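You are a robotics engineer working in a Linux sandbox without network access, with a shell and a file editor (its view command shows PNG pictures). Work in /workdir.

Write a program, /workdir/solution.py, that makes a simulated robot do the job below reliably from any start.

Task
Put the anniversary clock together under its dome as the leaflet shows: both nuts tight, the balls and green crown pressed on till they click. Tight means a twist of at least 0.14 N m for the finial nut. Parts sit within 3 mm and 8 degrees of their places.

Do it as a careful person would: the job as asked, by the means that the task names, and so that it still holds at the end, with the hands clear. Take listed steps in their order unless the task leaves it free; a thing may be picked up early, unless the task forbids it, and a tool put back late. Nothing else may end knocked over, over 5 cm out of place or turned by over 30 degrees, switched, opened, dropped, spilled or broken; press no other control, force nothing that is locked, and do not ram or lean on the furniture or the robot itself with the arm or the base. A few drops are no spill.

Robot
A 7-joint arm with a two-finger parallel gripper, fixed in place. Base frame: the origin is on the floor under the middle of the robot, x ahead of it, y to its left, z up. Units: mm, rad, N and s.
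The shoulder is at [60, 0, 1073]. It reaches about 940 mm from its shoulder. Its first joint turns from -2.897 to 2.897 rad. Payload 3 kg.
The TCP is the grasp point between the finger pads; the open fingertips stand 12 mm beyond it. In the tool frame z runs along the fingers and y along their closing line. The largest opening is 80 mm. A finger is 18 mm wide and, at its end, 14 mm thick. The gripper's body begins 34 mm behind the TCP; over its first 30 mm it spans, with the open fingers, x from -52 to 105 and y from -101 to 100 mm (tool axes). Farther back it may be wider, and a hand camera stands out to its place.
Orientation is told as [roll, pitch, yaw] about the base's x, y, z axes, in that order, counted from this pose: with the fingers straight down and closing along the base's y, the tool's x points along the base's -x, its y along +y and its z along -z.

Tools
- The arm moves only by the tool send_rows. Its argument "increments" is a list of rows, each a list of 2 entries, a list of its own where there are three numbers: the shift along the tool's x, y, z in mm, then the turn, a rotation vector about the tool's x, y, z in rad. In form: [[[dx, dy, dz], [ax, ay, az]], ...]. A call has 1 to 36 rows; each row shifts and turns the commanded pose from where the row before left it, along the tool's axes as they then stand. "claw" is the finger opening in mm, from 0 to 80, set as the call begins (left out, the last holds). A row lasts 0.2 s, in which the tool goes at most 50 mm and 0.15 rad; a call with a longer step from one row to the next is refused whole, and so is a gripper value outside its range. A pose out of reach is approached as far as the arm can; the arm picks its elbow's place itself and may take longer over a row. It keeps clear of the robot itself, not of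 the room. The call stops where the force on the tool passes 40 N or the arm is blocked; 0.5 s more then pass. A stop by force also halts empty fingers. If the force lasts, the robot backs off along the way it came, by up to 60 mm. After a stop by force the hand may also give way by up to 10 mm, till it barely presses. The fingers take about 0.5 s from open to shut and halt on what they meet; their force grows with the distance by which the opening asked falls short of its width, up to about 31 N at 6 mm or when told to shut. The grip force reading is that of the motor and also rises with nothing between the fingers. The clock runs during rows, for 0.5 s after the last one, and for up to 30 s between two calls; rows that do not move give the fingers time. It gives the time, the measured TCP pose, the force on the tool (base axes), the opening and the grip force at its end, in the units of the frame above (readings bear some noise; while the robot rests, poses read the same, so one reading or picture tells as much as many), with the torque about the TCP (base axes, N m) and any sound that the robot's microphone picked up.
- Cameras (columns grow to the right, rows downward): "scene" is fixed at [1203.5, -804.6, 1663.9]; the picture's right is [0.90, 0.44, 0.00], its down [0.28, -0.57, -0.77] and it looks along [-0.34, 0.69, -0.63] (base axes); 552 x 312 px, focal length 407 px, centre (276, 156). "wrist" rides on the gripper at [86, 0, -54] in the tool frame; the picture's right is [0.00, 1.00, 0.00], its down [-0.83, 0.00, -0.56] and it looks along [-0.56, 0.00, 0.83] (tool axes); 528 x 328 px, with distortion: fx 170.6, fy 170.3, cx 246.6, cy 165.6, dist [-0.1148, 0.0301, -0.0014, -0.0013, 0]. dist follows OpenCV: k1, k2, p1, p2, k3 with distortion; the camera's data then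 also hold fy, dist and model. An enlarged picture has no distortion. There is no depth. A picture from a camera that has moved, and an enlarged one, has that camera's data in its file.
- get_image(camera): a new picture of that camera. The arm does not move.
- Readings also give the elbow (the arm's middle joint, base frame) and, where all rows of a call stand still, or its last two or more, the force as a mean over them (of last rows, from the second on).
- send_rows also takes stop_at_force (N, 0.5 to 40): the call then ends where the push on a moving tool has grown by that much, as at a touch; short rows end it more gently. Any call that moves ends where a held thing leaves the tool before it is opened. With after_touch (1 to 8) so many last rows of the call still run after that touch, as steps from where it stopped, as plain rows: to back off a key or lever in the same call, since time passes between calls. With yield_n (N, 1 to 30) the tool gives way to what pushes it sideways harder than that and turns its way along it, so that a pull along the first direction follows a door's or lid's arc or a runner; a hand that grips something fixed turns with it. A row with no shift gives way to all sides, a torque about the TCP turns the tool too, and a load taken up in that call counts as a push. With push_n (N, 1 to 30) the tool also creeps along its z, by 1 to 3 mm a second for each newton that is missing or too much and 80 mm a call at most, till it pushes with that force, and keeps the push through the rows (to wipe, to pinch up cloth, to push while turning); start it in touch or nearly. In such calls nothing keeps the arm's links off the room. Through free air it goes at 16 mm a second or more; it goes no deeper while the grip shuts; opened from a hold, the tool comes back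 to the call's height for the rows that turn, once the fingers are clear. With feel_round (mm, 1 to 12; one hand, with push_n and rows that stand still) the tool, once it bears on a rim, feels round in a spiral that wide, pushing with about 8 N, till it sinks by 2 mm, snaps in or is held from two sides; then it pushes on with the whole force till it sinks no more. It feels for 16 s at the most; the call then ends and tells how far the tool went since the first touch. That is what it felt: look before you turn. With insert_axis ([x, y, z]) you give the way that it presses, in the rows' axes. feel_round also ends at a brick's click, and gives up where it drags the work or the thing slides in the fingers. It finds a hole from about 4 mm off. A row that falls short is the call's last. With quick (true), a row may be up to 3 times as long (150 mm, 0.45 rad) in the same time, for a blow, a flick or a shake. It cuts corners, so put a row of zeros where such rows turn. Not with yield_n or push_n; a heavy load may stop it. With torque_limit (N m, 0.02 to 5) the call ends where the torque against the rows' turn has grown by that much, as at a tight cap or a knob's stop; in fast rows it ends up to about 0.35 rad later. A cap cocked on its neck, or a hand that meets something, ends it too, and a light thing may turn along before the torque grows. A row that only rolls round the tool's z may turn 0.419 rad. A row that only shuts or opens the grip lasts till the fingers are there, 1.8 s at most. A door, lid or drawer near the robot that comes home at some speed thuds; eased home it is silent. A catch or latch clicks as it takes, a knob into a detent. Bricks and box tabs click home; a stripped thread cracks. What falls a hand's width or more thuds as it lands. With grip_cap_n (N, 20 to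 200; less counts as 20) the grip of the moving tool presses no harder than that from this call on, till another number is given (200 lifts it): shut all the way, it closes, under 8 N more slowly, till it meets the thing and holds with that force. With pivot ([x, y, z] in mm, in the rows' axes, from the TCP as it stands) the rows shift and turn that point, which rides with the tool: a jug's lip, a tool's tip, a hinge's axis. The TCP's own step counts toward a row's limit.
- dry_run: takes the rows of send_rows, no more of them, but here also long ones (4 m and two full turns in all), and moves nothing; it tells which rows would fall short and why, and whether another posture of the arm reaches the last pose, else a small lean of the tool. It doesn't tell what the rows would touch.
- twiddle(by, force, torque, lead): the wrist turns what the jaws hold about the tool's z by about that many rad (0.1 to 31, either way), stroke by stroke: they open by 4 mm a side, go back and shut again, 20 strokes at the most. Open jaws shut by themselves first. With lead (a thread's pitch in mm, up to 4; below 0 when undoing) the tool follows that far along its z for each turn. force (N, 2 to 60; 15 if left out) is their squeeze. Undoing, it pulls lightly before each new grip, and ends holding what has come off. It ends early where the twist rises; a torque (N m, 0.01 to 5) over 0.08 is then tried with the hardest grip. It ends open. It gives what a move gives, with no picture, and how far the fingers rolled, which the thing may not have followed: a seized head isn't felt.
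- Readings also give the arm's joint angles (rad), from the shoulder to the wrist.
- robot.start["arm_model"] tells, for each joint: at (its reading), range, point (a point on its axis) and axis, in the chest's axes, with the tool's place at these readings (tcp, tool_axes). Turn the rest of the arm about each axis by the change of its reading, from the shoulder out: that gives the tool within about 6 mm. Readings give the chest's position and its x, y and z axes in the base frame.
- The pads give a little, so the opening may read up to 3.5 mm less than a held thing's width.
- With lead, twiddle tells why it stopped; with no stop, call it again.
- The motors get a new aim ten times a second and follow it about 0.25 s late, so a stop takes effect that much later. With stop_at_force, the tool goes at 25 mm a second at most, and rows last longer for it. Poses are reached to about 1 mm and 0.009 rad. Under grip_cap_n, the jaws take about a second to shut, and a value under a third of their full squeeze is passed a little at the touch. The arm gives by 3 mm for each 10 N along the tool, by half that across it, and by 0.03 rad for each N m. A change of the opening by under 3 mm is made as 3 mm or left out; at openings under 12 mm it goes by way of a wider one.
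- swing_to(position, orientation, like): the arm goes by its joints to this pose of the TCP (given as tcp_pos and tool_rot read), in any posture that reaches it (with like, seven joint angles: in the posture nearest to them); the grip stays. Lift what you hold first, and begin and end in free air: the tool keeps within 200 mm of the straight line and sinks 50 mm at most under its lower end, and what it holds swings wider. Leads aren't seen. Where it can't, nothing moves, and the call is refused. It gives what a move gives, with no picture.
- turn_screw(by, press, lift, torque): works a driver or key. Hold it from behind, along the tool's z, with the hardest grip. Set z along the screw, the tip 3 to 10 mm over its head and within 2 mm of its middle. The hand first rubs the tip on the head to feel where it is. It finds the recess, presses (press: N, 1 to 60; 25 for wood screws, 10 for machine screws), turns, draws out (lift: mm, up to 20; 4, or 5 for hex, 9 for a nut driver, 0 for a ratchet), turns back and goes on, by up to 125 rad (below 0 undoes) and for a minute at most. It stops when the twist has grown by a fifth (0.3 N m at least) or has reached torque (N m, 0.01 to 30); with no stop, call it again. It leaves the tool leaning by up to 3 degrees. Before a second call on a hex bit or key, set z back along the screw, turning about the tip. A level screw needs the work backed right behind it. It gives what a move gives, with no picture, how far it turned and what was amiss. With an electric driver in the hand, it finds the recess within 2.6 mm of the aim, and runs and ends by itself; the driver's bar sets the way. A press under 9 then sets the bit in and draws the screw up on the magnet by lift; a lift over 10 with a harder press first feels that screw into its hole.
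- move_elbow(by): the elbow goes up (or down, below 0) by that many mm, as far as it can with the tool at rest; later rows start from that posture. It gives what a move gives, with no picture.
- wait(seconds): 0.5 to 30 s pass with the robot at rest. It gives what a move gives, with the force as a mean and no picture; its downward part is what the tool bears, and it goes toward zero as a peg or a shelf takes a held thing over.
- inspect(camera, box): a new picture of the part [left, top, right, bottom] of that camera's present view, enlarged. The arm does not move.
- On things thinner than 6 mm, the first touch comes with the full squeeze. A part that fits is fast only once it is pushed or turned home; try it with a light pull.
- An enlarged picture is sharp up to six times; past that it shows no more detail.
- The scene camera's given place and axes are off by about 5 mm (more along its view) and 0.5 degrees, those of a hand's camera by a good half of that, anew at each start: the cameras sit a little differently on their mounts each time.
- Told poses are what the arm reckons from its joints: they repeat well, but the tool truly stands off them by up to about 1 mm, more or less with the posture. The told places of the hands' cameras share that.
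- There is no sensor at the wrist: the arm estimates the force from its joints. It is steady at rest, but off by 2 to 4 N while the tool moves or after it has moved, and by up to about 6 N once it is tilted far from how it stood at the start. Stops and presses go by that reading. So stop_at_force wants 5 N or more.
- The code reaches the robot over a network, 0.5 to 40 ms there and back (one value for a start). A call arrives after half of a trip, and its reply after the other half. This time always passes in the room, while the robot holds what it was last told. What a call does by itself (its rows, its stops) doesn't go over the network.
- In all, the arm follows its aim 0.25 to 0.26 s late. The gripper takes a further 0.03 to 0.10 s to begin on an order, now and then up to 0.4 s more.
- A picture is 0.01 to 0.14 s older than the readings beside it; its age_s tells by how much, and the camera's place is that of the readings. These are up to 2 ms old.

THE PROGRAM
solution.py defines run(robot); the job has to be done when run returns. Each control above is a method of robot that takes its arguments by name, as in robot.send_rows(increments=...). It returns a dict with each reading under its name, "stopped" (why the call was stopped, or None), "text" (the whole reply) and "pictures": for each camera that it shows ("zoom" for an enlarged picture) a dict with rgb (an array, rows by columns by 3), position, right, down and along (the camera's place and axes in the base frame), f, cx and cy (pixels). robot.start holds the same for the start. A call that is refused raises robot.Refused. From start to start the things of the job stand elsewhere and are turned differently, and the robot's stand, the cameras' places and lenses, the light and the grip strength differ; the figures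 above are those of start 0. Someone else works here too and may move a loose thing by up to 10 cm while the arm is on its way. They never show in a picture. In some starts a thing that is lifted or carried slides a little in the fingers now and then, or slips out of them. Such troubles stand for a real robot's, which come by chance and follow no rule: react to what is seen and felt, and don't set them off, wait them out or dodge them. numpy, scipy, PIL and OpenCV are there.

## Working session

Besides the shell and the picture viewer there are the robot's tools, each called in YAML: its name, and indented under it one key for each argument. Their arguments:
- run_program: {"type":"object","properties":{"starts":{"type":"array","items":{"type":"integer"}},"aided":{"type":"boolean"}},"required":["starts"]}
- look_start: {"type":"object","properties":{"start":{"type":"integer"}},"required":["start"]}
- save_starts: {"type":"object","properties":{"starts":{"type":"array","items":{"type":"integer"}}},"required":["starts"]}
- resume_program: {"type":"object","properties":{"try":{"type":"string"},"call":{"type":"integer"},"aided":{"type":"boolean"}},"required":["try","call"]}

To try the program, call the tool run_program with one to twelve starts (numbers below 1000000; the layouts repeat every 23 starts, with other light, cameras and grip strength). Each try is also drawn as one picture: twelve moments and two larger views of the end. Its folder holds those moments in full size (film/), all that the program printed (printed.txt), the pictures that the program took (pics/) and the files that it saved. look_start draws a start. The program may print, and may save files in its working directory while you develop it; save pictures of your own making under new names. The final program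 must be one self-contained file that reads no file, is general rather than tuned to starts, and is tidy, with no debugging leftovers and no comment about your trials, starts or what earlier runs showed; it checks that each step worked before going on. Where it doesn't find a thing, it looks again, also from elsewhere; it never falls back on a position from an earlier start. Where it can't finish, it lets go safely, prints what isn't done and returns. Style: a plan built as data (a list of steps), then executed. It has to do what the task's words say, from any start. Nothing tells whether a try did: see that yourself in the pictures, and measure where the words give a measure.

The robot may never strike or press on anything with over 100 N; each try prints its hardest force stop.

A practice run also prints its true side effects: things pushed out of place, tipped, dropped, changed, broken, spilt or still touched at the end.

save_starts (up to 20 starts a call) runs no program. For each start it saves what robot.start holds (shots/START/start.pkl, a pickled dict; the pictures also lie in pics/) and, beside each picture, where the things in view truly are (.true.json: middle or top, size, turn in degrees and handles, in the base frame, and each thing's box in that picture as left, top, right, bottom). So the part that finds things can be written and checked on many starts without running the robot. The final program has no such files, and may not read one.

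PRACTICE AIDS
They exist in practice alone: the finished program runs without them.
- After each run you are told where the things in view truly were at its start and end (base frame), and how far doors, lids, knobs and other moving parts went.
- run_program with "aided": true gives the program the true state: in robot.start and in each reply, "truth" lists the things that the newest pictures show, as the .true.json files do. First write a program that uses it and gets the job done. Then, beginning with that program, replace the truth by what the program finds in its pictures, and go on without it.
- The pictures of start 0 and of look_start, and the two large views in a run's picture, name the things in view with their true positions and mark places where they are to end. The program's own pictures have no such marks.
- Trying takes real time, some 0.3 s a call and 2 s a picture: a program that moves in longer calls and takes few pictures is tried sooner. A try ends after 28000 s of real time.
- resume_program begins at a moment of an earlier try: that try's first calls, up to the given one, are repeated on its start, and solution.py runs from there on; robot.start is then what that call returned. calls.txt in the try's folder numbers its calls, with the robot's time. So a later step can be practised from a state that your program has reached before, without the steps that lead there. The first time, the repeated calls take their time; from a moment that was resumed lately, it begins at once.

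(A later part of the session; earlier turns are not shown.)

```bash
cd /workdir; cat src/c_vision.py; cat dev/off.py; cat dev/z_dev.py; cat dev/build.sh
```

```text
# ---------------------------------------------------------------------------
# Pictures, and fitting a shape to the edges in them
# ---------------------------------------------------------------------------

EDGE_NOISE = 0.4
PICTURE_WORTH = 300


def sample(image, pixels):
    """The image read between its pixels at an array of (column, row) places."""
    flat = np.asarray(pixels, np.float32).reshape(-1, 2)
    width = 256
    padded = np.resize(flat, ((len(flat) // width + 1) * width, 2)).reshape(-1, width, 2)
    values = cv2.remap(image, padded, None, cv2.INTER_LINEAR, borderMode=cv2.BORDER_REPLICATE)
    return values.reshape(-1, *image.shape[2:])[:len(flat)].reshape(np.shape(pixels)[:-1] + image.shape[2:])


class View:
    """One picture with its camera, and the shapes (with their poses) that stand in its way."""

    def __init__(self, picture, mount_error=None, screens=()):
        self.rgb = np.asarray(picture["rgb"])
        self.size = np.array(self.rgb.shape[1::-1])
        axes = Rotation.from_matrix(np.array([picture[key] for key in ("right", "down", "along")]).T)
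        self.told = frame(picture["position"], axes.as_matrix())
        self.pose = self.told if mount_error is None else self.told @ mount_error
        self.focal = np.array([picture["f"], picture.get("fy", picture["f"])], float)
        self.centre = np.array([picture["cx"], picture["cy"]], float) - 0.5
        self.bend = picture.get("dist")
        self.screens = list(screens)
        logs = np.log(self.rgb.astype(np.float32) + 12)
        red, green, blue = cv2.split(logs)
        self.tones = cv2.merge([(red + green + blue) / 3, red - blue, 1.5 * (green - (red + blue) / 2)])
        self.fields, self.blurs = {}, {}

    @property
    def eye(self):
        return self.pose[:3, 3]

    def project(self, points):
        local = carry(inverse(self.pose), points)
        flat = local[..., :2] / np.maximum(local[..., 2:], 1.0)
        if self.bend is not None:
            flat = distorted(flat, self.bend)
        return flat * self.focal + self.centre

    def project_shifted(self, points, shifts):
        """The points' pixels under each of many shifts, in a picture without distortion."""
        lens = np.array([[self.focal[0], 0, self.centre[0]], [0, self.focal[1], self.centre[1]], [0, 0, 1]]) @ self.pose[:3, :3].T
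        u, v, depth = np.float32(lens @ (points - self.eye).T)[:, None] + np.float32(lens @ shifts.T)[..., None]
        depth = np.maximum(depth, 1)
        return np.dstack([u / depth, v / depth])

    def rays(self, pixels):
        wanted = (np.asarray(pixels, float) - self.centre) / self.focal
        flat = wanted
        for _ in range(12 if self.bend is not None else 0):
            flat = flat + wanted - distorted(flat, self.bend)
        return np.concatenate([flat, np.ones_like(flat[..., :1])], -1) @ self.pose[:3, :3].T

    def on_plane(self, pixels, height):
        """Where the rays through these pixels meet a level plane."""
        ways = self.rays(pixels)
        return self.eye + ways * (height - self.eye[2]) / np.minimum(ways[..., 2:], -1e-3)

    def shows(self, pixels, border=3):
        return ((pixels >= border) & (pixels < self.size - 1 - border)).all(-1)

    def scale(self, point):
        """Pixels per mm at a point."""
        return float(self.focal[0] / max((point - self.eye) @ self.pose[:3, 2], 1.0))

    def softened(self, blur):
        if blur not in self.blurs:
            self.blurs[blur] = cv2.GaussianBlur(self.tones, (0, 0), blur)
        return self.blurs[blur]

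    def edge_field(self, spread):
        """Each pixel's edge direction as a doubled angle, of length 1 on clear edges, spread out by some pixels."""
        spread = round(max(spread, 0.5) * 2) / 2
        if spread not in self.fields:
            soft = self.softened(1.0)
            gx, gy = (cv2.Sobel(soft, cv2.CV_32F, *order, scale=0.125) for order in ((1, 0), (0, 1)))
            power = (gx * gx + gy * gy).sum(2)
            floor = 6 * float(np.median(power)) + 1e-5
            edges = cv2.merge([(gx * gx - gy * gy).sum(2), 2 * (gx * gy).sum(2)]) / (power + floor)[..., None]
            self.fields[spread] = cv2.GaussianBlur(edges, (0, 0), spread)
        return self.fields[spread]

    def outline(self, shape, pose):
        """The points and directions of the shape's lines that this picture should show."""
        points, ways = shape.lines(pose, self.eye, shape.drawn)
        keep = self.shows(self.project(points))
        keep[keep] = ~shape.hides(pose, points[keep], self.eye)
        points, ways = joined([(points[keep], ways[keep]), shape.lines(pose, self.eye, shape.through)])
        hidden = ~self.shows(self.project(points))
        for screen, place in self.screens:
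            hidden |= screen.hides(place, points, self.eye, 0.5)
        return points[~hidden], ways[~hidden]

    def across(self, points, ways):
        """The points' pixels, and the directions across their lines in the picture."""
        pixels = self.project(points)
        along = unit(self.project(points + 0.1 * ways) - pixels)
        return pixels, np.stack([-along[..., 1], along[..., 0]], -1)

    def edge_offsets(self, pixels, normals, reach):
        """How far along each normal the likeliest edge lies, and how much it is to be trusted."""
        stride = max(0.5, reach / 5)
        offsets = np.arange(-int(2.5 * reach / stride) - 3, int(2.5 * reach / stride) + 4) * stride
        soft = self.softened(round(max(0.7, 0.8 * stride), 1))
        lines = pixels[:, None] + normals[:, None] * offsets[None, :, None]
        beside = normals[:, None, ::-1] * (1, -1) * max(1.5, stride)
        profile = sum(sample(soft, lines + side * beside) for side in (-1, 0, 1)) / 3
        slope = np.linalg.norm(profile[:, 2:] - profile[:, :-2], axis=2)
        offsets = offsets[1:-1]
        inner = slope[:, 1:-1]
        peaks = (inner >= slope[:, :-2]) & (inner > slope[:, 2:])
        best = np.argmax(peaks * np.sqrt(inner) * np.exp(-0.5 * (offsets[1:-1] / reach) ** 2), axis=1) + 1
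        before, peak, after = (slope[np.arange(len(best)), best + k] for k in (-1, 0, 1))
        fine = np.clip(0.5 * (before - after) / np.minimum(before - 2 * peak + after, -1e-6), -1, 1)
        return offsets[best] + fine * stride, peak ** 2 / (peak ** 2 + (0.03 * stride) ** 2 + 0.01 ** 2)


def distorted(flat, bend):
    k1, k2, p1, p2 = bend[:4]
    x, y = flat[..., 0], flat[..., 1]
    square = np.minimum(x * x + y * y, 6.0)
    radial = 1 + k1 * square + k2 * square ** 2
    return np.stack([x * radial + 2 * p1 * x * y + p2 * (square + 2 * x * x),
                     y * radial + p1 * (square + 2 * y * y) + 2 * p2 * x * y], -1)


def doubled(normals):
    return np.stack([normals[..., 0] ** 2 - normals[..., 1] ** 2, 2 * normals[..., 0] * normals[..., 1]], -1)


def edge_support(shape, pose, views, shifts=np.zeros((1, 3)), spread=0.0):
    """For each shift of the pose, how well the shape's lines lie on edges in the pictures (0 to 1)."""
    total, count = np.zeros(len(shifts)), 0
    for view in views:
        points, ways = view.outline(shape, pose)
        if len(points):
            edges = sample(view.edge_field(spread * view.scale(carry(pose, shape.middle))), view.project_shifted(points, shifts))
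            total += edges.reshape(len(shifts), -1) @ np.float32(doubled(view.across(points, ways)[1])).ravel()
            count += len(points)
    return total / max(count, 1)


def best_match(shape, poses, views, shifts, spread):
    """The pose and shift, out of all pairs, whose lines lie best on edges. Later poses and far shifts count less."""
    leaning = 1 - 0.05 * (shifts ** 2).sum(1) / max((shifts ** 2).sum(1).max(), 1e-9)
    support = np.array([edge_support(shape, pose, views, shifts, spread) * leaning * (1 - 0.003 * rank)
                        for rank, pose in enumerate(poses)])
    row, column = np.unravel_index(np.argmax(support), support.shape)
    return shifted(poses[row], shifts[column])


def swung(pose, axis, about, step, count):
    """The pose, and copies of it turned by more and more steps to either side."""
    return [turned(pose, axis * step * k, about) for k in sorted(range(-count, count + 1), key=abs)]


def edge_equations(view, shape, pose, outline, reach, about, worth):
    """Linear equations (rows, misses in mm, weights) for the small shift and turn that put lines on edges.
    Errors along a picture's edges go together, so it counts for no more than worth points."""
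    points, ways = carry(pose, outline[0]), outline[1] @ pose[:3, :3].T
    pixels, normals = view.across(points, ways)
    scale = view.scale(carry(pose, shape.middle))
    offsets, trust = view.edge_offsets(pixels, normals, max(reach * scale, 1.0))
    slopes = np.stack([((view.project(points + 0.1 * axis) - pixels) * normals).sum(1) for axis in np.eye(3)], 1)
    slopes /= 0.1 * scale
    misses = offsets / scale
    weights = trust / (1 + (misses / max(0.6 * reach, 0.6 / scale)) ** 2) ** 2 * view.shows(pixels)
    return np.c_[slopes, np.cross(points - about, slopes)], misses, weights * min(1.0, worth / max(len(points), 1))


def damped_step(rows, misses, weights, gone):
    """Solve edge equations for unknowns that are expected to stay within 1 of where they began."""
    weighted = rows.T * weights / EDGE_NOISE ** 2
    return np.linalg.solve(weighted @ rows + np.eye(len(gone)), weighted @ misses - gone)


def own_outline(view, shape, pose):
    points, ways = view.outline(shape, pose)
    return carry(inverse(pose), points), ways @ pose[:3, :3]


def refine(shape, pose, views, freedom, axes=np.eye(3), about=None, reaches=(1.2, 0.8, 0.5, 0.3),
           slips=None, slacks=None, worth=PICTURE_WORTH):
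    """Fit the pose to the edges, and tell how well each picture then agrees. freedom: how far it may go along and
    about the given axes. Each picture may see it shifted by a slip of its own, of about that picture's slack."""
    count = len(views)
    slacks = np.repeat([0.01] * count if slacks is None else slacks, 3)
    basis = block_diag(np.kron(np.eye(2), axes) * freedom, np.diag(slacks))
    pivot = shape.middle if about is None else carry(inverse(pose), about)
    slips = np.zeros((count, 3)) if slips is None else np.array(slips)
    gone = np.r_[np.zeros(6), slips.ravel() / slacks]
    for reach in reaches:
        outlines = {index: own_outline(view, shape, shifted(pose, slips[index])) for index, view in enumerate(views)}
        outlines = {index: outline for index, outline in outlines.items() if len(outline[0]) > 5}
        for _ in range(3 if outlines else 0):
            about, equations = carry(pose, pivot), []
            for index, outline in outlines.items():
                rows, misses, weights = edge_equations(views[index], shape, shifted(pose, slips[index]), outline,
                                                       reach, about, worth)
                equations.append((np.c_[rows, np.kron(np.eye(count)[index], rows[:, :3])] @ basis, misses, weights))
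            step = damped_step(*joined(equations), gone)
            gone, step = gone + step, basis @ step
            pose, slips = shifted(turned(pose, step[3:6], about), step[:3]), slips + step[6:].reshape(-1, 3)
    return pose, [edge_support(shape, shifted(pose, slip), [view])[0] for view, slip in zip(views, slips)]


def own_slip(shape, pose, view, reach=2.0):
    """The small shift across its line of sight at which one picture shows the shape best."""
    shifts = flat_grid(reach, 0.25, *view.pose[:3, :2].T)
    return (best_match(shape, [pose], [view], shifts, 0.2) - pose)[:3, 3]


def rings_round(centres, axes, radius):
    """The points and directions of a circle round each centre, square to its axis."""
    first = unit(np.cross(axes, (0.6, 0.0, 0.8)))[:, None]
    second = np.cross(axes[:, None], first)
    cosine, sine = circle(1.0, 20).T[..., None]
    return centres[:, None] + radius * (first * cosine + second * sine), second * cosine - first * sine


def hole_signs(view, centre, holes):
    """For each way that a ball's hole may point: how well each circle of its mouth lies on edges, and how dark it is."""
    edges, light = view.edge_field(0.3 * view.scale(centre)), view.softened(1.0)
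    signs = []
    for radius, depth in BALL_MOUTH:
        pixels, normals = view.across(*rings_round(centre + holes * depth, holes, radius))
        signs.append((sample(edges, pixels) * doubled(normals)).sum(2).mean(1))
    flat, bore = (sample(light, view.project(rings_round(centre + holes * depth, holes, radius)[0]))[..., 0]
                  for radius, depth in ((5.0, 8.2), (1.5, 7.0)))
    return np.array(signs + [np.clip(np.percentile(flat, 25, axis=1) - np.median(bore, axis=1), -0.3, 0.8)])


def find_hole(pose, views):
    """The way that a tilted ball's hole most likely points, and how well the pictures that face it agree."""
    steps = np.arange(6000)
    heights = 1 - steps / len(steps) * 1.85
    holes = np.c_[np.c_[np.cos(2.39996 * steps), np.sin(2.39996 * steps)] * np.sqrt(1 - heights ** 2)[:, None], heights]
    signs, weight = np.zeros((len(BALL_MOUTH) + 1, len(holes))), np.full(len(holes), 0.15)
    for view in views:
        centre = carry(pose, BALL_SHAPE.middle) + own_slip(LOOSE_BALL_SHAPE, pose, view, 3.0)
        facing = holes @ unit(view.eye - centre) - 0.2
        seen = facing > 0
        signs[:, seen] += facing[seen] * hole_signs(view, centre, holes[seen])
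        weight[seen] += facing[seen]
    support = (signs[:-1].mean(0) + signs[:-1].min(0) + signs[-1]) / 2 / weight
    return holes[np.argmax(support)], support.max()
import json,glob,sys,os,pickle
from PIL import Image
for f in sorted(glob.glob('/workdir/src/[a-y]_*.py')): exec(open(f).read())
from scipy.spatial import cKDTree
np.set_printoptions(precision=2,suppress=True,linewidth=170)
def pic(run,n):
    f=glob.glob(f'/workdir/runs/{run}*/pics/{n:03d}_*.png')[0]
    d=json.load(open(f[:-4]+'.json'));d['rgb']=np.array(Image.open(f).convert('RGB'));return d
def draw(view,items,k=2,crop=None,flip=False):
    im=cv2.resize(view.rgb,None,fx=k,fy=k,interpolation=cv2.INTER_CUBIC);allp=[]
    for sh,pose in items:
        p,_=view.outline(sh,pose);px=(view.project(p)+.5)*k-.5;allp.append(px)
        for u,v in px: cv2.circle(im,(int(u*8),int(v*8)),6,(255,0,255),-1,cv2.LINE_AA,3)
    if crop is not None and len(np.concatenate(allp)):
        a=np.concatenate(allp);lo=np.maximum(a.min(0)-crop,0).astype(int);hi=(a.max(0)+crop).astype(int)
        im=im[lo[1]:hi[1],lo[0]:hi[0]]
    return im[::-1,::-1] if flip else im
def sheet(ims,out='/workdir/pics/m.png',W=1700):
    x=y=h=0;pos=[]
    for im in ims:
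        if x+im.shape[1]>W and x: x=0;y+=h;h=0
        pos.append((x,y));x+=im.shape[1];h=max(h,im.shape[0])
    S=np.zeros((y+h,max(p[0]+i.shape[1] for p,i in zip(pos,ims)),3),np.uint8)
    for (x,y),im in zip(pos,ims): S[y:y+im.shape[0],x:x+im.shape[1]]=im
    Image.fromarray(S).save(out)
def fit_params(build,x0,sig,reaches=(1.5,0.8,0.4,0.25),its=2):
    """build(x)->list of (view,shape,pose,mount)"""
    names=list(x0);x=np.array([x0[n] for n in names],float);xs=x.copy();sg=np.array([sig.get(n,sig.get('*',2.0)) for n in names])
    free=[i for i in range(len(x)) if sg[i]>0]
    B=lambda x:build(dict(zip(names,x)))
    def lines(x,occl):
        out=[]
        for v,sh,pose,m in B(x):
            v.pose=v.told@m
            p,w=v.outline(sh,pose) if occl else sh.lines(pose,v.eye)
            out.append((v,)+v.across(p,w)+(v.scale(carry(pose,sh.middle)),p))
        return out
    for reach in reaches:
      for _ in range(its):
        obs=[]
        for v,px,n,sc,p in lines(x,True):
            o,t=v.edge_offsets(px,n,max(1,reach*sc));obs.append((px+n*o[:,None],t/(1+(o/sc/max(.6*reach,.6/sc))**2)**2,p,n))
        def res(x):
            r=[]
            for (v,px,n,sc,p),(e,w,p0,n0) in zip(lines(x,False),obs):
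                i=cKDTree(np.c_[p,np.abs(n)*.5]).query(np.c_[p0,np.abs(n0)*.5])[1];nn=n[i]*np.sign((n[i]*n0).sum(1))[:,None]
                r.append(((e-px[i])*nn).sum(1)/sc*np.sqrt(w))
            return np.concatenate(r)
        r0=res(x);J=[]
        for i in free:
            h=min(sg[i]*0.02,0.05);y=x.copy();y[i]+=h;d=(res(y)-r0)/h;J.append(d*sg[i])
        J=np.array(J).T/0.3
        H=J.T@J+np.eye(len(free))
        x[free]+=sg[free]*np.linalg.solve(H,-J.T@r0/0.3-(x-xs)[free]/sg[free])
    sd=np.sqrt(np.diag(np.linalg.inv(H)))*sg[free]
    print('rms',np.sqrt((r0**2).sum()/sum(o[1].sum() for o in obs)),' '.join(f'{names[i]}={x[i]:.4g}({s:.1g})' for i,s in zip(free,sd)))
    B(x);lines(x,False)
    return dict(zip(names,x))
def mount(p): return frame([p['mx'],p['my'],p['mz']],[p['ma'],p['mb'],p['mc']])
M0=dict(mx=0,my=0,mz=0,ma=0,mb=0,mc=0);MS=dict(mx=3,my=3,mz=3,ma=.006,mb=.006,mc=.006)
def hough(views,pose,rr,zz,k=4):
    out=np.zeros((len(zz),len(rr)));ring=circle(1,90)
    for v in views:
        F=v.edge_field(0.7)
        for i,z in enumerate(zz):
            P=np.concatenate([ring[None]*rr[:,None,None],np.full((len(rr),90,1),z)],2).reshape(-1,3)
            Wd=np.tile(np.c_[-ring[:,1],ring[:,0],np.zeros(90)],(len(rr),1))
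            px,n=v.across(carry(pose,P),Wd@pose[:3,:3].T)
            s=(sample(F,px)*np.c_[n[:,0]**2-n[:,1]**2,2*n[:,0]*n[:,1]]).sum(1)*v.shows(px)
            out[i]+=np.maximum(s,0).reshape(len(rr),90).mean(1)
    return out
def side(view,pose,rmax,z0,z1,k=12,grid=5):
    """picture resampled on the plane through the lathe axis that faces the eye"""
    ax=pose[:3,2];e=unit(np.cross(ax,view.eye-pose[:3,3]))
    r,z=np.meshgrid(np.arange(-rmax,rmax,1/k),np.arange(z1,z0,-1/k))
    im=sample(view.rgb,view.project(pose[:3,3]+r[...,None]*e+z[...,None]*ax)).copy()
    im=(255*(im/255.)**.7).astype(np.uint8)
    for g in np.arange(-200,300,grid):
        if -rmax<=g<rmax: im[::4,int(round((g+rmax)*k))]=(0,255,255)
        if z0<g<=z1: im[int(round((z1-g)*k)),::4]=(0,255,255);cv2.putText(im,str(g),(0,int((z1-g)*k)),0,.35,(255,255,0))
    return im
def load(run): return pickle.load(open(glob.glob(f'/workdir/runs/{run}/log.pkl')[0],'rb'))
class Fake: pass
def truth_pose(t,shape):
    R=Rotation.from_euler('ZY',[t['yaw'],t['tilt']],degrees=True).as_matrix()
    return frame(np.array(t['centre'])-R@shape.middle,R)
def fake_camera(D):
    r=Fake();r.start=D['start'];arm=Arm(r);cam=Camera(r,arm)
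    cam.mounts+=[inverse(d['T'])@View(d).told for d in D['log'] if 'wide' in d['tag']]
    for d in D['log']:
        if d['tag']=='finger':
            v=View(d)
            for side,f in FINGER_LINES.items():
                pose=cam.tool_in(v)@frame(Y*side*d['g']/2)
                if v.shows(v.project(carry(pose,f.middle))): cam.finger_sightings.append((View(d),f,pose))
    return cam
exec(open('/workdir/dev/aid.py').read())
import re
def pc(run,call):
    """the picture taken by a traced call"""
    d=sorted(glob.glob(f'/workdir/runs/{run}*'))[0]
    k=[int(l.split('pic')[-1]) for l in open(d+'/trace.txt') if l.startswith(f'{call} ')][0]
    fs=sorted([f for f in glob.glob(d+'/pics/*.png') if not os.path.basename(f).startswith('000')],key=lambda f:int(os.path.basename(f).split('_')[0]))
    f=fs[k-1];p=json.load(open(f[:-4]+'.json'));p['rgb']=np.array(Image.open(f).convert('RGB'));return p
def show(run,calls,W=1600,k=1):
    ims=[]
    for n in calls:
        im=cv2.resize(pc(run,n)['rgb'],None,fx=k,fy=k,interpolation=cv2.INTER_AREA);cv2.putText(im,str(n),(4,16),0,.6,(255,0,255),2);ims.append(im)
    sheet(ims,W=W)
KINDS={k.name:k for k in NAMES.values()}
def looks(run):
    return pickle.load(open(sorted(glob.glob(f'/workdir/runs/{run}*'))[0]+'/looks.pkl','rb'))
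def view_of(run,L):
    v=View(pc(run,L['call']));v.pose=L['pose'];v.screens=[(eval(n),p) for n,p in L['screens']];return v
def true_of(L):
    k=KINDS[L['kind']];name=[n for n,x in NAMES.items() if x is k][0];m=carry(L['prior'],k.shape.middle)
    c=[t for t in L['truth'] if t['name']==name]
    return min(c,key=lambda t:np.linalg.norm(np.array(t['centre'])-m)) if c else None
def state(run,call):
    """a Worker restored from a saved state (no robot)"""
    d=sorted(glob.glob(f'/workdir/runs/{run}*'))[0]
    SS=pickle.load(open(d+'/states.pkl','rb'));S=SS[call]
    pics={}
    for c in('scene','wrist'):
        f=f'/workdir/start0/pics/000_{c}.png';p=json.load(open(f[:-4]+'.json'));p['rgb']=np.array(Image.open(f).convert('RGB'));pics[c]=p
    r=Fake();r.start={**S['start'],**S['reply'],'pictures':pics}
    w=Worker(r);K={k.name:k for k in NAMES.values()};dec=lambda d:Thing(**dict(d,kind=K[d['kind']]));r=w.room
    r.things=[dec(d) for d in S['things']];r.lost=[dec(d) for d in S['lost']];r.held=None if S['held'] is None else r.things[S['held']]
    r.grasp=S['grasp'] and Hold(**S['grasp']);r.table=S['table'];r.bare_points=S['bare'];w.camera.error=S['error'];w.camera.mounts=S['mounts'];w.eyes.sector=S['sector'];w.arm.aim=S['aim'];w.S=S
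    return w


# ======================= dev only =======================
import time, traceback, pickle
NAMES={'clock base':BASE,'pendulum':PENDULUM,'pillar foot':FOOT,'clock pillar':PILLAR,'clock platform':PLATFORM,'clock movement':MOVEMENT,'glass dome':DOME,'pendulum ball':BALL,'finial nut':NUT,'clock crown':CROWN,'clock parts board':BOARD,'platform rest':REST,'clock leaflet':LEAFLET}
DEV={'truth':[], 'f':None, 'n':0, 'pics':0}
def note(*a):
    DEV['f'].write('   # '+' '.join(str(np.round(x,2).tolist()) if isinstance(x,(np.ndarray,float,np.floating)) else str(x) for x in a)+'\n');DEV['f'].flush()
class Traced:
    def __init__(s,robot):
        s.r=robot;s.start=robot.start;s.Refused=robot.Refused;DEV['f']=s.f=open('trace.txt','w');s.n=0
    def __getattr__(s,name):
        def call(**k):
            s.n+=1;DEV['n']=s.n
            try: r=getattr(s.r,name)(**k)
            except s.Refused as e:
                s.f.write(f'{s.n} {name} REFUSED {e}\n');s.f.flush();s.n-=1;raise
            if 'truth' in r: DEV['truth']=r['truth']
            DEV['pics']+=len(r.get('pictures',{}))
            a={x:(len(y) if x=='increments' else np.round(y,2).tolist() if isinstance(y,(list,float)) else y) for x,y in k.items() if x not in('position','orientation','like')}
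            skip=('clock','tcp_pos','tool_rot','force:','wrist_torque','grip_','joint','elbow','chest','stops so far','mean force','truth')
            extra=[l[:200] for l in r['text'].split('\n') if not l.startswith(skip)] if 'tcp_pos' in r else f"pic{DEV['pics']}"
            s.f.write(f"{s.n} {name} {a} -> {r.get('clock','')} {r.get('tcp_pos','')} {r.get('tool_rot','')} F{r.get('force','')} w{r.get('grip_width','')} T{r.get('wrist_torque',['']*3)[2]} {extra}\n");s.f.flush()
            return r
        return call
def versus(thing):
    """error of the thing's middle against the truth"""
    name=[n for n,k in NAMES.items() if k.name==thing.kind.name][0];k=NAMES[name]
    c=[t for t in DEV['truth'] if t['name']==name]
    if not c: return ''
    m=carry(thing.pose,k.shape.middle+(Z*.7 if k is BALL else 0));t=min(c,key=lambda t:np.linalg.norm(np.array(t['centre'])-m))
    return f"ERR {np.round(m-t['centre'],1).tolist()} tilt {np.degrees(thing.tilt):.0f}/{t['tilt']} yaw {np.degrees(heading(thing.pose[:3,0])):.0f}/{t['yaw']}"
def wrap(cls,name,after):
    old=getattr(cls,name)
    def new(s,*a,**k):
        t=time.process_time()
        try: r=old(s,*a,**k)
        except Trouble as e:
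            note(name,'TROUBLE',e);raise
        after(s,r,time.process_time()-t,*a,**k);return r
    setattr(cls,name,new)
_refine=refine
def refine(*a,**k):
    r=_refine(*a,**k);DEV['support']=np.array(r[1]);return r
SHAPES={id(v):k for k,v in list(globals().items()) if isinstance(v,Shape)};SHAPES.update({id(FINGERS[s]):f'FINGERS[{s}]' for s in (-1,1)})
LOG=[]
_look=Eyes.look_at
def look(s,thing,*a):
    v=_look(s,thing,*a);v.call=DEV['n']
    LOG.append(dict(call=v.call,pose=v.pose,tool=s.camera.tool_in(v),screens=[(SHAPES[id(sh)],p) for sh,p in v.screens],kind=thing.kind.name,prior=thing.pose,built=thing.built,held=thing is s.room.held,
        members=[(m.kind.name,m.pose) for m in thing.members],truth=DEV['truth'],why=traceback.extract_stack()[-2].name,table=s.room.table))
    return v
Eyes.look_at=look
wrap(Eyes,'update',lambda s,r,t,th,views:note('update',th.kind.name,len(views),r,DEV.get('support'),th.pose[:3,3],versus(th)))
wrap(Eyes,'check_held',lambda s,r,t:note('held',s.room.held.kind.name,DEV.get('support'),'in tool',inverse(s.room.grasp.pose)[:3,3],inverse(s.room.grasp.pose)[:3,2],versus(s.room.held)))
wrap(Eyes,'height_over',lambda s,r,t,p,*a:note('height',p.kind.name,r,versus(p)))
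wrap(Eyes,'survey',lambda s,r,t:[note('survey',t,'table',s.room.table,'mount',s.camera.error[:3,3],1000*turn_between(np.eye(4),s.camera.error))]+[note('  ',x.kind.name,x.middle) for x in s.room.things])
wrap(Planner,'move',lambda s,r,t,th,*a:note('move',th.kind.name,f'{t:.1f}s',r and ('cost',round(float(r.cost),2),'slide',r.seat.slide,'open',r.take.opening,r.put.opening,'take z',r.take.pose[:3,2].round(2).tolist(),'put z',r.put.pose[:3,2].round(2).tolist(),'in tool',inverse(r.hold.pose)[:3,3].round(1).tolist())))
wrap(Worker,'lower',lambda s,r,t,*a:note('lower ->',r,versus(s.room.held)))
wrap(Worker,'insert',lambda s,r,t,f,g,tr:note('insert ->',r,s.room.held.kind.name,s.arm.pose[:3,3]-g[:3,3]))
wrap(Eyes,'hole_of',lambda s,r,t,b:note('hole',r,versus(b)))
STATES={}
def snapshot(w,tag):
    r=w.room;enc=lambda t:dict(kind=t.kind.name,**{k:v for k,v in vars(t).items() if k not in('kind','members')})
    STATES[DEV['n']]=dict(tag=tag,things=[enc(t) for t in r.things],lost=[enc(t) for t in r.lost],held=r.things.index(r.held) if r.held else None,
        grasp=r.grasp and vars(r.grasp).copy(),table=r.table,bare=r.bare_points,mistaken=[enc(t) for t in r.mistaken],error=w.camera.error,mounts=list(w.camera.mounts),sector=w.eyes.sector,aim=w.arm.aim,
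        reply={k:v for k,v in w.arm.reply.items() if k not in('pictures','truth')},start={k:v for k,v in w.arm.robot.start.items() if k not in('pictures','truth')},truth=DEV['truth'])
def restore(w,S):
    K={k.name:k for k in NAMES.values()};dec=lambda d:Thing(**dict(d,kind=K[d['kind']]));r=w.room
    r.things=[dec(d) for d in S['things']];r.lost=[dec(d) for d in S['lost']];r.held=None if S['held'] is None else r.things[S['held']]
    r.grasp=S['grasp'] and Hold(**S['grasp']);r.table=S['table'];r.bare_points=S['bare'];w.camera.error=S['error'];w.camera.mounts=S['mounts'];w.eyes.sector=S['sector'];w.arm.aim=S['aim']
_regain=Worker.regain
def regain(s):
    snapshot(s,DEV.get('step'));note('STATE',DEV['n']);return _regain(s)
Worker.regain=regain
_carry_out=carry_out
def carry_out(worker,name,*a):
    note('=====',name);t=time.time();c=time.process_time();DEV['worker']=worker;DEV['step']=name
    r=_carry_out(worker,name,*a)
    note('end',name,r,f'{time.time()-t:.0f}s real {time.process_time()-c:.0f}s cpu')
    return r
_print=print
def print(*a):
    note('PRINT',*a)
    if not str(a[0]).startswith('done'): _print(f"[{DEV['n']}]",*a)
_run=run
RESUME=None
def resumed(robot):
    """RESUME=(state, number of steps)"""
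    S,count=RESUME
    pics={c:robot.get_image(camera=c)['pictures'][c] for c in('scene','wrist')}
    robot.start={**S['start'],**S['reply'],'pictures':pics}
    w=Worker(robot);restore(w,S);i=[p[0] for p in PLAN].index(S['tag'])
    for step in PLAN[i:i+count]:
        if not carry_out(w,*step): break
def run(robot):
    t=time.time()
    try: (resumed if RESUME else _run)(Traced(robot))
    except Exception: _print(traceback.format_exc()[-1500:]);note(traceback.format_exc())
    pickle.dump(LOG,open('looks.pkl','wb'));pickle.dump(STATES,open('states.pkl','wb'))
    _print(f"calls {DEV['n']} pics {DEV['pics']} real {time.time()-t:.0f}s cpu {time.process_time():.0f}s mem {__import__('resource').getrusage(0).ru_maxrss//1024}")
def _after_wrench(s,r,t,*a):
    s.camera.take();n=min([x for x in DEV['truth'] if x['name']=='finial nut'] or [None],key=lambda x:x and gap(x['centre'],s.arm.pose[:3,3]));b=[x for x in DEV['truth'] if x['name']=='clock base']
    note('wrench',r,'nutyaw',n and n['yaw'],'baseyaw',b and b[0]['yaw'])
wrap(Worker,'wrench',_after_wrench)
wrap(Planner,'way_up',lambda s,r,t:note('way_up',s.room.held.kind.name,f'{t:.1f}s','edge',float(beyond(s.room.bare_points,[s.room.held.middle])[0]),'shift',r[-1][:3,3]-s.arm.aim[:3,3]))
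#!/bin/bash
# build.sh [extra files]: concatenates src into solution.py
cd /workdir; cat src/[a-z]_*.py "$@" > solution.py; python3 -m py_compile solution.py
```

```bash
cd /workdir; awk '$1>=380 || /^   #/' runs/057_start145/trace.txt | awk 'BEGIN{p=0} /^38[0-9] /{p=1} p' | grep -v "inspect\|get_image\|dry_run" | cut -c1-210 | grep -n "#\|stop" | sed -n 1,140p
```

```text
1:   # update ball 1 True [0.39] [561.28, 250.47, 741.19] ERR [2.3, 0.5, 1.2] tilt 0/87 yaw 0/-92.0
3:382 send_rows {'increments': 9, 'stop_at_force': 8.0} -> 561.2 [557.1, 250.6, 756.2] [-0.005, 0.626, -3.142] F[0.7, -2.0, 1.4] w32.6 T0.05 []
5:   # way_up ball 0.0s edge -57.33 shift [0.0, 0.0, 50.0]
8:386 swing_to {} -> 566.5 [553.9, 275.7, 861.1] [-0.009, 0.551, 3.042] F[-0.1, -1.6, 0.3] w0.0 T0.4 ['heard: thud', 'stopped: the held thing left the tool; the commanded pose is now the measured one']
9:   # PRINT trouble (press ball 3 onto the pendulum): the arm was stopped on its way (the held thing left the tool; the commanded pose is now the measured one)
10:   # STATE 386
19:   # update pendulum 2 True [0.54, 0.62] [491.06, 623.77, 774.5] ERR [0.1, -0.2, -0.6] tilt 0/0 yaw 135/-45.0
20:   # move ball 2.4s ('cost', 1.11, 'slide', 0, 'open', 33, 33, 'take z', [0.15, 0.09, -0.98], 'put z', [0.12, -0.12, -0.98], 'in tool', [-1.4, 0.0, 15.7])
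21:   # move ball 1.8s ('cost', 0.5, 'slide', 0, 'open', 33, 33, 'take z', [-0.09, -0.15, -0.98], 'put z', [0.12, -0.12, -0.98], 'in tool', [-1.4, -0.0, 15.7])
28:   # update ball 2 True [0.57, 0.7] [665.59, 261.8, 741.1] ERR [1.6, -0.2, 1.1] tilt 0/123 yaw 0/28.0
29:   # update dome 1 True [0.82] [723.7, 421.9, 738.94] ERR [-0.3, -4.1, -0.9] tilt 0/0 yaw 0/-130.0
30:   # update platform 2 True [0.86, 0.86] [608.92, 190.71, 739.61] ERR [-0.1, 0.7, -0.4] tilt 0/0 yaw 60/-120.0
31:   # move ball 2.1s ('cost', 0.5, 'slide', 0, 'open', 33, 33, 'take z', [-0.09, -0.15, -0.98], 'put z', [0.12, -0.12, -0.98], 'in tool', [-1.4, -0.0, 15.7])
36:   # update ball 1 True [0.48] [664.68, 261.27, 741.16] ERR [0.7, -0.7, 1.2] tilt 0/123 yaw 0/28.0
37:   # update platform 1 True [0.91] [608.67, 190.05, 739.73] ERR [-0.3, 0.1, -0.3] tilt 0/0 yaw 60/-120.0
39:430 send_rows {'increments': 9, 'stop_at_force': 8.0} -> 614.6 [665.5, 262.5, 756.9] [0.004, 0.176, 1.047] F[-0.7, -0.8, 1.0] w32.6 T0.02 []
41:   # way_up ball 0.0s edge -138.09 shift [0.0, 0.0, 50.0]
43:   # held ball [0.74] in tool [-1.85, 0.02, 16.12] [0.18, 0.0, -0.98] ERR [1.4, -1.1, 1.0] tilt 0/122 yaw 0/28.0
44:   # move ball 0.2s ('cost', 0.3, 'slide', 0, 'open', 19.0, 33, 'take z', [-0.09, -0.15, -0.98], 'put z', [0.12, -0.13, -0.98], 'in tool', [-1.8, 0.0, 16.1])
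49:   # held ball [0.82] in tool [-1.77, 0.04, 16.08] [0.18, 0.0, -0.98] ERR [1.5, 0.6, 0.6] tilt 0/119 yaw 75/106.0
50:   # update pendulum 1 True [0.6] [491.55, 623.6, 774.47] ERR [0.6, -0.4, -0.6] tilt 0/0 yaw 134/-45.0
51:440 send_rows {'increments': 4, 'stop_at_force': 8.0} -> 627.1 [472.2, 642.6, 809.3] [0.007, 0.173, 2.351] F[0.3, -0.6, 0.7] w18.4 T0.17 []
52:441 send_rows {'increments': 1, 'stop_at_force': 8.0} -> 627.9 [472.4, 643.9, 809.1] [0.009, 0.173, 2.351] F[0.6, -1.1, 0.5] w18.4 T0.19 []
53:442 send_rows {'increments': 12, 'stop_at_force': 6.0} -> 630.9 [473.6, 643.6, 805.0] [0.009, 0.173, 2.351] F[-0.1, -1.1, 1.8] w18.4 T0.09 ["stopped in row 12: the force on the tool changed by as much as was as
54:   # lower -> 9.46 ERR [1.2, -0.2, 0.9] tilt 0/119 yaw 75/106.0
55:   # insert -> False ball [0.91, 0.62, 9.46]
57:   # held ball [0.82] in tool [-1.8, 0.06, 16.09] [0.18, 0.0, -0.98] ERR [1.5, 0.9, 0.7] tilt 0/119 yaw 74/105.0
58:   # update pendulum 1 True [0.6] [492.0, 622.97, 774.64] ERR [1.0, -0.0, -0.5] tilt 0/0 yaw 133/-46.0
59:446 send_rows {'increments': 4, 'stop_at_force': 8.0} -> 634.5 [472.9, 643.0, 808.2] [0.0, 0.18, 2.323] F[-0.1, -1.3, 0.7] w18.4 T0.02 []
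60:447 send_rows {'increments': 1, 'stop_at_force': 8.0} -> 635.2 [473.8, 642.3, 809.8] [0.0, 0.18, 2.323] F[0.1, -0.5, 0.3] w18.4 T-0.04 []
61:448 send_rows {'increments': 12, 'stop_at_force': 6.0} -> 638.1 [473.9, 642.7, 805.0] [-0.005, 0.18, 2.323] F[0.8, -0.5, 5.3] w18.4 T0.09 []
62:449 send_rows {'increments': 4, 'stop_at_force': 8.0} -> 639.7 [474.1, 643.1, 804.6] [-0.007, 0.179, 2.323] F[-0.6, -0.9, 1.9] w18.4 T0.11 ["stopped in row 4: the force on the tool changed by as much as was ask
63:   # lower -> 8.9 ERR [0.8, 0.3, 0.4] tilt 1/116 yaw 73/107.0
64:   # insert -> False ball [0.46, 0.27, 8.9]
66:   # move ball 0.0s ('cost', 0.19, 'slide', 0, 'open', 19.0, 33, 'take z', [0.11, -0.14, -0.98], 'put z', [-0.09, -0.15, -0.98], 'in tool', [-1.8, 0.1, 16.1])
70:454 send_rows {'increments': 4, 'stop_at_force': 8.0} -> 647.3 [410.1, 476.1, 765.2] [0.005, 0.174, 1.051] F[-0.5, -0.6, -0.5] w18.4 T0.14 []
71:455 send_rows {'increments': 1, 'stop_at_force': 8.0} -> 648.0 [410.2, 476.2, 765.5] [0.005, 0.174, 1.051] F[-0.7, -0.4, -0.3] w18.4 T0.15 []
72:456 send_rows {'increments': 12, 'stop_at_force': 6.0} -> 650.9 [409.9, 475.6, 757.4] [0.005, 0.174, 1.051] F[-1.3, 0.2, 0.7] w18.4 T0.1 []
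73:457 send_rows {'increments': 1, 'stop_at_force': 8.0} -> 651.7 [410.0, 475.4, 756.4] [0.005, 0.174, 1.051] F[-1.3, -0.1, 0.7] w18.4 T0.1 []
74:   # lower -> -0.91 ERR [1.4, -0.4, 0.2] tilt 0/116 yaw 0/34.0
79:   # update ball 2 True [0.59, 0.67] [408.69, 475.68, 741.15] ERR [0.7, 0.7, 1.1] tilt 0/123 yaw 0/28.0
109:   # hole [0.78, -0.34, 0.53] ERR [0.7, 0.7, 1.1] tilt 0/123 yaw 0/28.0
110:   # move ball 0.4s ('cost', 1.03, 'slide', 0.0, 'open', 33, 33, 'take z', [0.58, -0.25, -0.78], 'put z', [-0.45, -0.0, -0.89], 'in tool', [-5.2, 0.0, 14.5])
116:   # update ball 1 True [0.43] [409.64, 475.39, 741.28] ERR [1.6, 0.4, 1.3] tilt 0/123 yaw -23/28.0
118:510 send_rows {'increments': 10, 'stop_at_force': 8.0} -> 727.9 [405.3, 477.7, 756.5] [-0.002, 0.677, 2.733] F[-0.4, -1.4, 0.0] w33.3 T0.25 []
120:   # way_up ball 0.0s edge -109.15 shift [0.0, 0.0, 50.0]
126:517 send_rows {'increments': 4, 'stop_at_force': 8.0} -> 739.3 [563.6, 250.3, 764.1] [-0.002, -0.476, -3.14] F[0.2, -0.7, 2.1] w17.7 T-0.01 []
127:518 send_rows {'increments': 1, 'stop_at_force': 8.0} -> 740.1 [564.6, 249.7, 765.7] [-0.004, -0.476, -3.14] F[0.2, -0.3, 2.3] w17.7 T-0.11 []
128:519 send_rows {'increments': 12, 'stop_at_force': 6.0} -> 743.0 [564.1, 250.4, 757.0] [-0.002, -0.476, -3.14] F[-1.3, -0.9, 4.7] w17.7 T-0.04 []
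129:520 send_rows {'increments': 1, 'stop_at_force': 8.0} -> 743.7 [564.1, 250.4, 756.9] [-0.002, -0.478, -3.14] F[-2.1, -1.3, 8.0] w17.7 T-0.03 []
131:   # lower -> 0.3 ERR [0.8, 0.4, 0.2] tilt 66/57 yaw 0/129.0
140:   # update ball 2 True [0.64, 0.7] [561.28, 251.67, 739.89] ERR [1.3, -0.3, -1.1] tilt 0/53 yaw 0/138.0
169:   # hole None ERR [1.3, -0.3, -1.1] tilt 0/53 yaw 0/138.0
170:   # PRINT trouble (press ball 3 onto the pendulum): the ball did not go on
171:   # STATE 569
179:   # update pendulum 2 True [0.64, 0.54] [491.41, 622.97, 774.83] ERR [0.4, -0.0, -0.3] tilt 0/0 yaw 133/-47.0
180:   # move ball 2.3s ('cost', 1.12, 'slide', 0, 'open', 33, 33, 'take z', [0.15, 0.09, -0.98], 'put z', [0.12, -0.13, -0.98], 'in tool', [-1.4, 0.0, 15.7])
181:   # move ball 0.8s ('cost', 0.55, 'slide', 0, 'open', 33, 33, 'take z', [-0.17, -0.04, -0.98], 'put z', [-0.12, 0.13, -0.98], 'in tool', [1.4, -0.0, 15.7])
188:   # update ball 2 True [0.58, 0.7] [561.17, 251.54, 740.06] ERR [1.2, -0.5, -0.9] tilt 0/53 yaw 0/138.0
189:   # move ball 1.3s ('cost', 0.54, 'slide', 0, 'open', 33, 33, 'take z', [-0.17, -0.04, -0.98], 'put z', [-0.12, 0.13, -0.98], 'in tool', [1.4, -0.0, 15.7])
192:   # update ball 1 True [0.68] [561.55, 251.68, 740.07] ERR [1.5, -0.3, -0.9] tilt 0/53 yaw 0/138.0
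194:591 send_rows {'increments': 9, 'stop_at_force': 8.0} -> 855.9 [562.5, 252.6, 754.9] [0.002, -0.173, -2.881] F[0.0, -1.1, -0.1] w32.6 T0.01 []
196:   # way_up ball 0.0s edge -58.38 shift [0.0, 0.0, 50.0]
198:   # held ball [0.83] in tool [1.88, 0.04, 14.0] [-0.17, 0.0, -0.99] ERR [2.8, 0.7, -0.0] tilt 0/53 yaw 0/139.0
199:   # move ball 0.2s ('cost', 0.35, 'slide', 0, 'open', 19.0, 33, 'take z', [-0.17, -0.05, -0.98], 'put z', [-0.12, 0.12, -0.99], 'in tool', [1.9, 0.0, 14.0])
203:   # held ball [0.74] in tool [1.79, 0.07, 14.06] [-0.17, 0.0, -0.99] ERR [2.0, -1.3, -0.3] tilt 0/53 yaw -62/77.0
204:   # update pendulum 1 True [0.63] [491.55, 623.68, 774.42] ERR [0.6, 0.7, -0.7] tilt 0/0 yaw 133/-47.0
205:600 send_rows {'increments': 4, 'stop_at_force': 8.0} -> 867.0 [509.8, 603.8, 807.1] [-0.002, -0.171, 2.314] F[1.0, -0.7, 0.5] w18.4 T0.01 []
206:601 send_rows {'increments': 1, 'stop_at_force': 8.0} -> 867.8 [510.0, 604.6, 807.2] [0.0, -0.171, 2.314] F[1.2, -0.7, 0.5] w18.4 T-0.04 []
207:602 send_rows {'increments': 12, 'stop_at_force': 6.0} -> 870.5 [509.3, 605.1, 803.5] [-0.002, -0.171, 2.314] F[1.2, -2.2, 2.2] w18.4 T0.02 ["stopped in row 11: the force on the tool changed by as much as was a
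208:   # lower -> 10.04 ERR [0.8, -1.5, 0.3] tilt 0/53 yaw -62/77.0
209:603 send_rows {'increments': 14, 'stop_at_force': 8.0} -> 872.8 [509.5, 605.1, 803.0] [0.0, -0.171, 2.314] F[1.6, -1.4, 2.0] w18.4 T0.01 ["stopped in row 9: the force on the tool changed by as much as was asked
211:   # insert -> False ball [-3.46, 5.99, -0.86]
213:   # held ball [0.84] in tool [2.29, 0.13, 10.88] [-0.17, 0.0, -0.99] ERR [2.2, -1.5, 0.7] tilt 0/56 yaw -62/94.0
214:   # update pendulum 1 True [0.64] [491.36, 623.67, 774.11] ERR [0.3, 0.5, -1.0] tilt 0/0 yaw 133/-46.0
215:608 send_rows {'increments': 5, 'stop_at_force': 8.0} -> 890.6 [509.5, 605.2, 802.8] [-0.009, -0.178, 2.323] F[1.5, -1.7, 0.5] w17.3 T0.03 []
216:609 send_rows {'increments': 1, 'stop_at_force': 8.0} -> 891.3 [509.3, 605.0, 803.9] [-0.009, -0.178, 2.323] F[1.4, -1.6, 0.2] w17.3 T0.02 []
217:610 send_rows {'increments': 12, 'stop_at_force': 6.0} -> 893.9 [508.7, 605.7, 800.4] [-0.009, -0.178, 2.323] F[1.5, -1.2, 1.2] w17.3 T0.02 ["stopped in row 10: the force on the tool changed by as much as was a
218:   # lower -> 10.33 ERR [1.9, -1.7, 0.3] tilt 1/56 yaw -62/94.0
219:611 send_rows {'increments': 15, 'stop_at_force': 8.0} -> 896.0 [508.9, 605.7, 800.4] [-0.009, -0.178, 2.323] F[0.3, -1.6, 1.7] w17.3 T-0.07 ["stopped in row 8: the force on the tool changed by as much as was a
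221:   # insert -> True ball [-1.16, 4.68, 4.03]
227:   # update pendulum 2 True [0.62, 0.52] [490.81, 623.54, 774.54] ERR [-0.2, -0.5, -0.6] tilt 0/0 yaw 135/-45.0
232:   # update pendulum 2 True [0.51, 0.6] [491.16, 623.63, 774.73] ERR [0.2, -0.4, -0.4] tilt 0/0 yaw 135/-45.0
240:   # height_over TROUBLE the ball is not on the clock
241:   # PRINT trouble (press ball 3 onto the pendulum): the ball is not on the clock
242:   # STATE 638
253:   # update nut 2 True [0.8, 0.62] [530.55, 492.57, 749.2] ERR [0.7, -0.2, 0.2] tilt 90/90 yaw -36/-36.0
258:   # update foot 2 True [0.89, 0.89] [367.93, 688.96, 739.66] ERR [0.9, -0.0, -0.3] tilt 0/0 yaw 0/120.0
264:   # update nut 2 True [0.7, 0.76] [339.7, 445.98, 749.28] ERR [0.5, -0.2, 0.3] tilt 90/90 yaw -151/-151.0
270:   # update foot 2 True [0.89, 0.85] [315.45, 798.84, 739.55] ERR [0.4, -0.2, -0.5] tilt 0/0 yaw 0/104.0
276:   # update crown 2 True [0.83, 0.78] [243.11, 549.13, 749.33] ERR [0.8, -0.1, -0.6] tilt 97/97 yaw 100/-80.0
280:   # update pillar 2 True [0.82, 0.85] [338.28, 353.69, 739.74] ERR [0.3, -0.3, -0.3] tilt 0/0 yaw 0/65.0
288:   # update pendulum 2 True [0.56, 0.62] [490.81, 623.58, 774.65] ERR [-0.2, -0.4, -0.5] tilt 0/0 yaw 135/-45.0
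289:   # move ball 2.1s ('cost', 1.11, 'slide', 0, 'open', 33, 33, 'take z', [0.15, 0.09, -0.98], 'put z', [0.12, -0.12, -0.98], 'in tool', [-1.4, 0.0, 15.7])
290:   # move ball 0.1s None
294:   # update ball 2 True [0.76, 0.71] [207.68, 763.04, 740.94] ERR [0.7, 0.0, 0.9] tilt 0/0 yaw 0/-119.0
295:   # update board 2 True [0.73, 0.7] [170.42, 697.05, 739.46] 
296:   # move ball 1.1s ('cost', 1.56, 'slide', 0, 'open', 33, 33, 'take z', [0.18, 0.1, -0.98], 'put z', [0.15, -0.15, -0.98], 'in tool', [-5.2, -0.0, 15.1])
299:   # update ball 1 True [0.76] [208.61, 763.21, 741.04] ERR [1.6, 0.2, 1.0] tilt 0/0 yaw 0/-119.0
300:   # update board 1 True [0.77] [170.77, 696.81, 739.4] 
302:739 send_rows {'increments': 10, 'stop_at_force': 8.0} -> 1066.5 [210.5, 764.0, 756.6] [-0.004, 0.21, -2.62] F[-0.3, -2.0, -0.1] w32.6 T0.17 []
304:   # way_up ball 0.0s edge -170.52 shift [0.0, 0.0, 50.0]
306:   # held ball [0.93] in tool [-5.53, 0.04, 16.32] [0.21, -0.0, -0.98] ERR [1.3, 0.9, -0.5] tilt 0/0 yaw 0/-119.0
307:   # move ball 0.2s ('cost', 0.65, 'slide', 0, 'open', 19.0, 33, 'take z', [0.18, 0.11, -0.98], 'put z', [0.15, -0.14, -0.98], 'in tool', [-5.5, 0.0, 16.3])
311:   # held ball [0.9] in tool [-6.09, 0.05, 16.79] [0.21, -0.0, -0.98] ERR [1.6, -0.7, -0.8] tilt 0/0 yaw -75/166.0
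312:   # update pendulum 1 True [0.58] [491.47, 623.31, 774.93] ERR [0.6, -0.7, -0.2] tilt 0/0 yaw 135/-45.0
313:748 send_rows {'increments': 4, 'stop_at_force': 8.0} -> 1075.3 [474.9, 639.9, 811.0] [-0.002, 0.206, 2.362] F[0.4, -0.1, 0.1] w17.7 T0.0 []
314:749 send_rows {'increments': 1, 'stop_at_force': 8.0} -> 1076.0 [475.0, 639.9, 810.9] [-0.002, 0.206, 2.362] F[0.2, -0.2, 0.0] w17.7 T0.01 []
315:750 send_rows {'increments': 12, 'stop_at_force': 6.0} -> 1078.9 [474.6, 640.3, 802.2] [-0.002, 0.206, 2.362] F[0.3, -0.3, -0.1] w17.7 T0.09 []
316:751 send_rows {'increments': 4, 'stop_at_force': 8.0} -> 1080.3 [474.6, 640.3, 797.9] [-0.002, 0.206, 2.362] F[-0.1, -0.8, 1.6] w17.7 T0.1 []
318:   # lower -> 0.31 ERR [0.7, 0.1, -0.8] tilt 0/0 yaw -75/166.0
319:   # insert -> True ball [-0.31, 0.45, 0.31]
322:   # height ball -0.5 ERR [1.0, -0.4, -1.1] tilt 0/0 yaw -75/166.0
326:759 send_rows {'increments': 5, 'stop_at_force': 8.0} -> 1089.3 [470.4, 644.4, 814.6] [0.006, -0.002, 2.358] F[1.2, -1.7, 0.5] w0.0 T0.01 []
338:   # PRINT done: press ball 3 onto the pendulum
339:   # end press ball 3 onto the pendulum True 795s real 54s cpu
340:   # ===== press ball 4 onto the pendulum
341:   # STATE 770
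344:   # update pendulum 2 True [0.61, 0.49] [491.41, 623.08, 774.43] ERR [1.1, -0.3, -0.7] tilt 1/2 yaw 136/-44.0
348:   # update ball 2 False [0.13, 0.21] [-162.26, 896.92, 741.15] ERR [-634.3, 254.9, -37.8] tilt 0/2 yaw 0/167.0
349:   # PRINT trouble (press ball 4 onto the pendulum): the ball is not where it was
350:   # STATE 779
353:781 send_rows {'increments': 36, 'stop_at_force': 15} -> 1129.2 [-239.2, 610.7, 1094.6] [-0.058, 0.208, 1.916] F[-0.9, 0.3, 0.9] w79.9 T-0.08 []
354:782 send_rows {'increments': 7, 'stop_at_force': 15} -> 1132.1 [-242.5, 564.1, 1129.8] [-0.001, 0.3, 2.065] F[-1.6, -0.4, 1.4] w79.9 T0.01 []
371:   # PRINT trouble (press ball 4 onto the pendulum): the ball can't be found
372:   # STATE 878
378:893 send_rows {'increments': 19, 'stop_at_force': 15} -> 1179.0 [-243.9, 564.3, 1129.7] [-0.002, 0.302, 2.063] F[-1.3, -0.6, 1.5] w79.9 T0.12 []
393:   # PRINT trouble (press ball 4 onto the pendulum): the ball can't be found
394:   # STATE 977
400:992 send_rows {'increments': 20, 'stop_at_force': 15} -> 1220.7 [-242.4, 564.8, 1129.8] [-0.002, 0.3, 2.063] F[-1.0, -1.0, 1.5] w79.9 T-0.12 []
415:   # PRINT trouble (press ball 4 onto the pendulum): the ball can't be found
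416:   # STATE 1076
422:1091 send_rows {'increments': 20, 'stop_at_force': 15} -> 1262.5 [-241.8, 563.4, 1130.1] [-0.002, 0.302, 2.06] F[0.6, -1.1, 0.7] w79.9 T0.08 []
437:   # PRINT trouble (press ball 4 onto the pendulum): the ball can't be found
438:   # STATE 1175
444:1190 send_rows {'increments': 20, 'stop_at_force': 15} -> 1304.7 [-243.0, 563.9, 1130.0] [-0.003, 0.297, 2.058] F[-0.6, -1.3, 1.0] w79.9 T-0.12 []
459:   # PRINT trouble (press ball 4 onto the pendulum): the ball can't be found
460:   # STATE 1274
466:1289 send_rows {'increments': 19, 'stop_at_force': 15} -> 1346.0 [-243.3, 564.4, 1129.7] [0.0, 0.306, 2.061] F[-1.4, -0.7, -0.3] w79.9 T0.05 []
481:   # PRINT trouble (press ball 4 onto the pendulum): the ball can't be found
```

```bash
cd /workdir; sed -n '/def feel/,/^$/p' src/d_arm.py
```

```text
    def feel(self):
        """Push lightly straight down, feeling round till what is held sinks as far as it goes."""
        self.call("send_rows", increments=[[[0, 0, 0], [0, 0, 0]]] * 5, push_n=8, feel_round=4,
                  insert_axis=(-self.pose[2, :3]).tolist())
```

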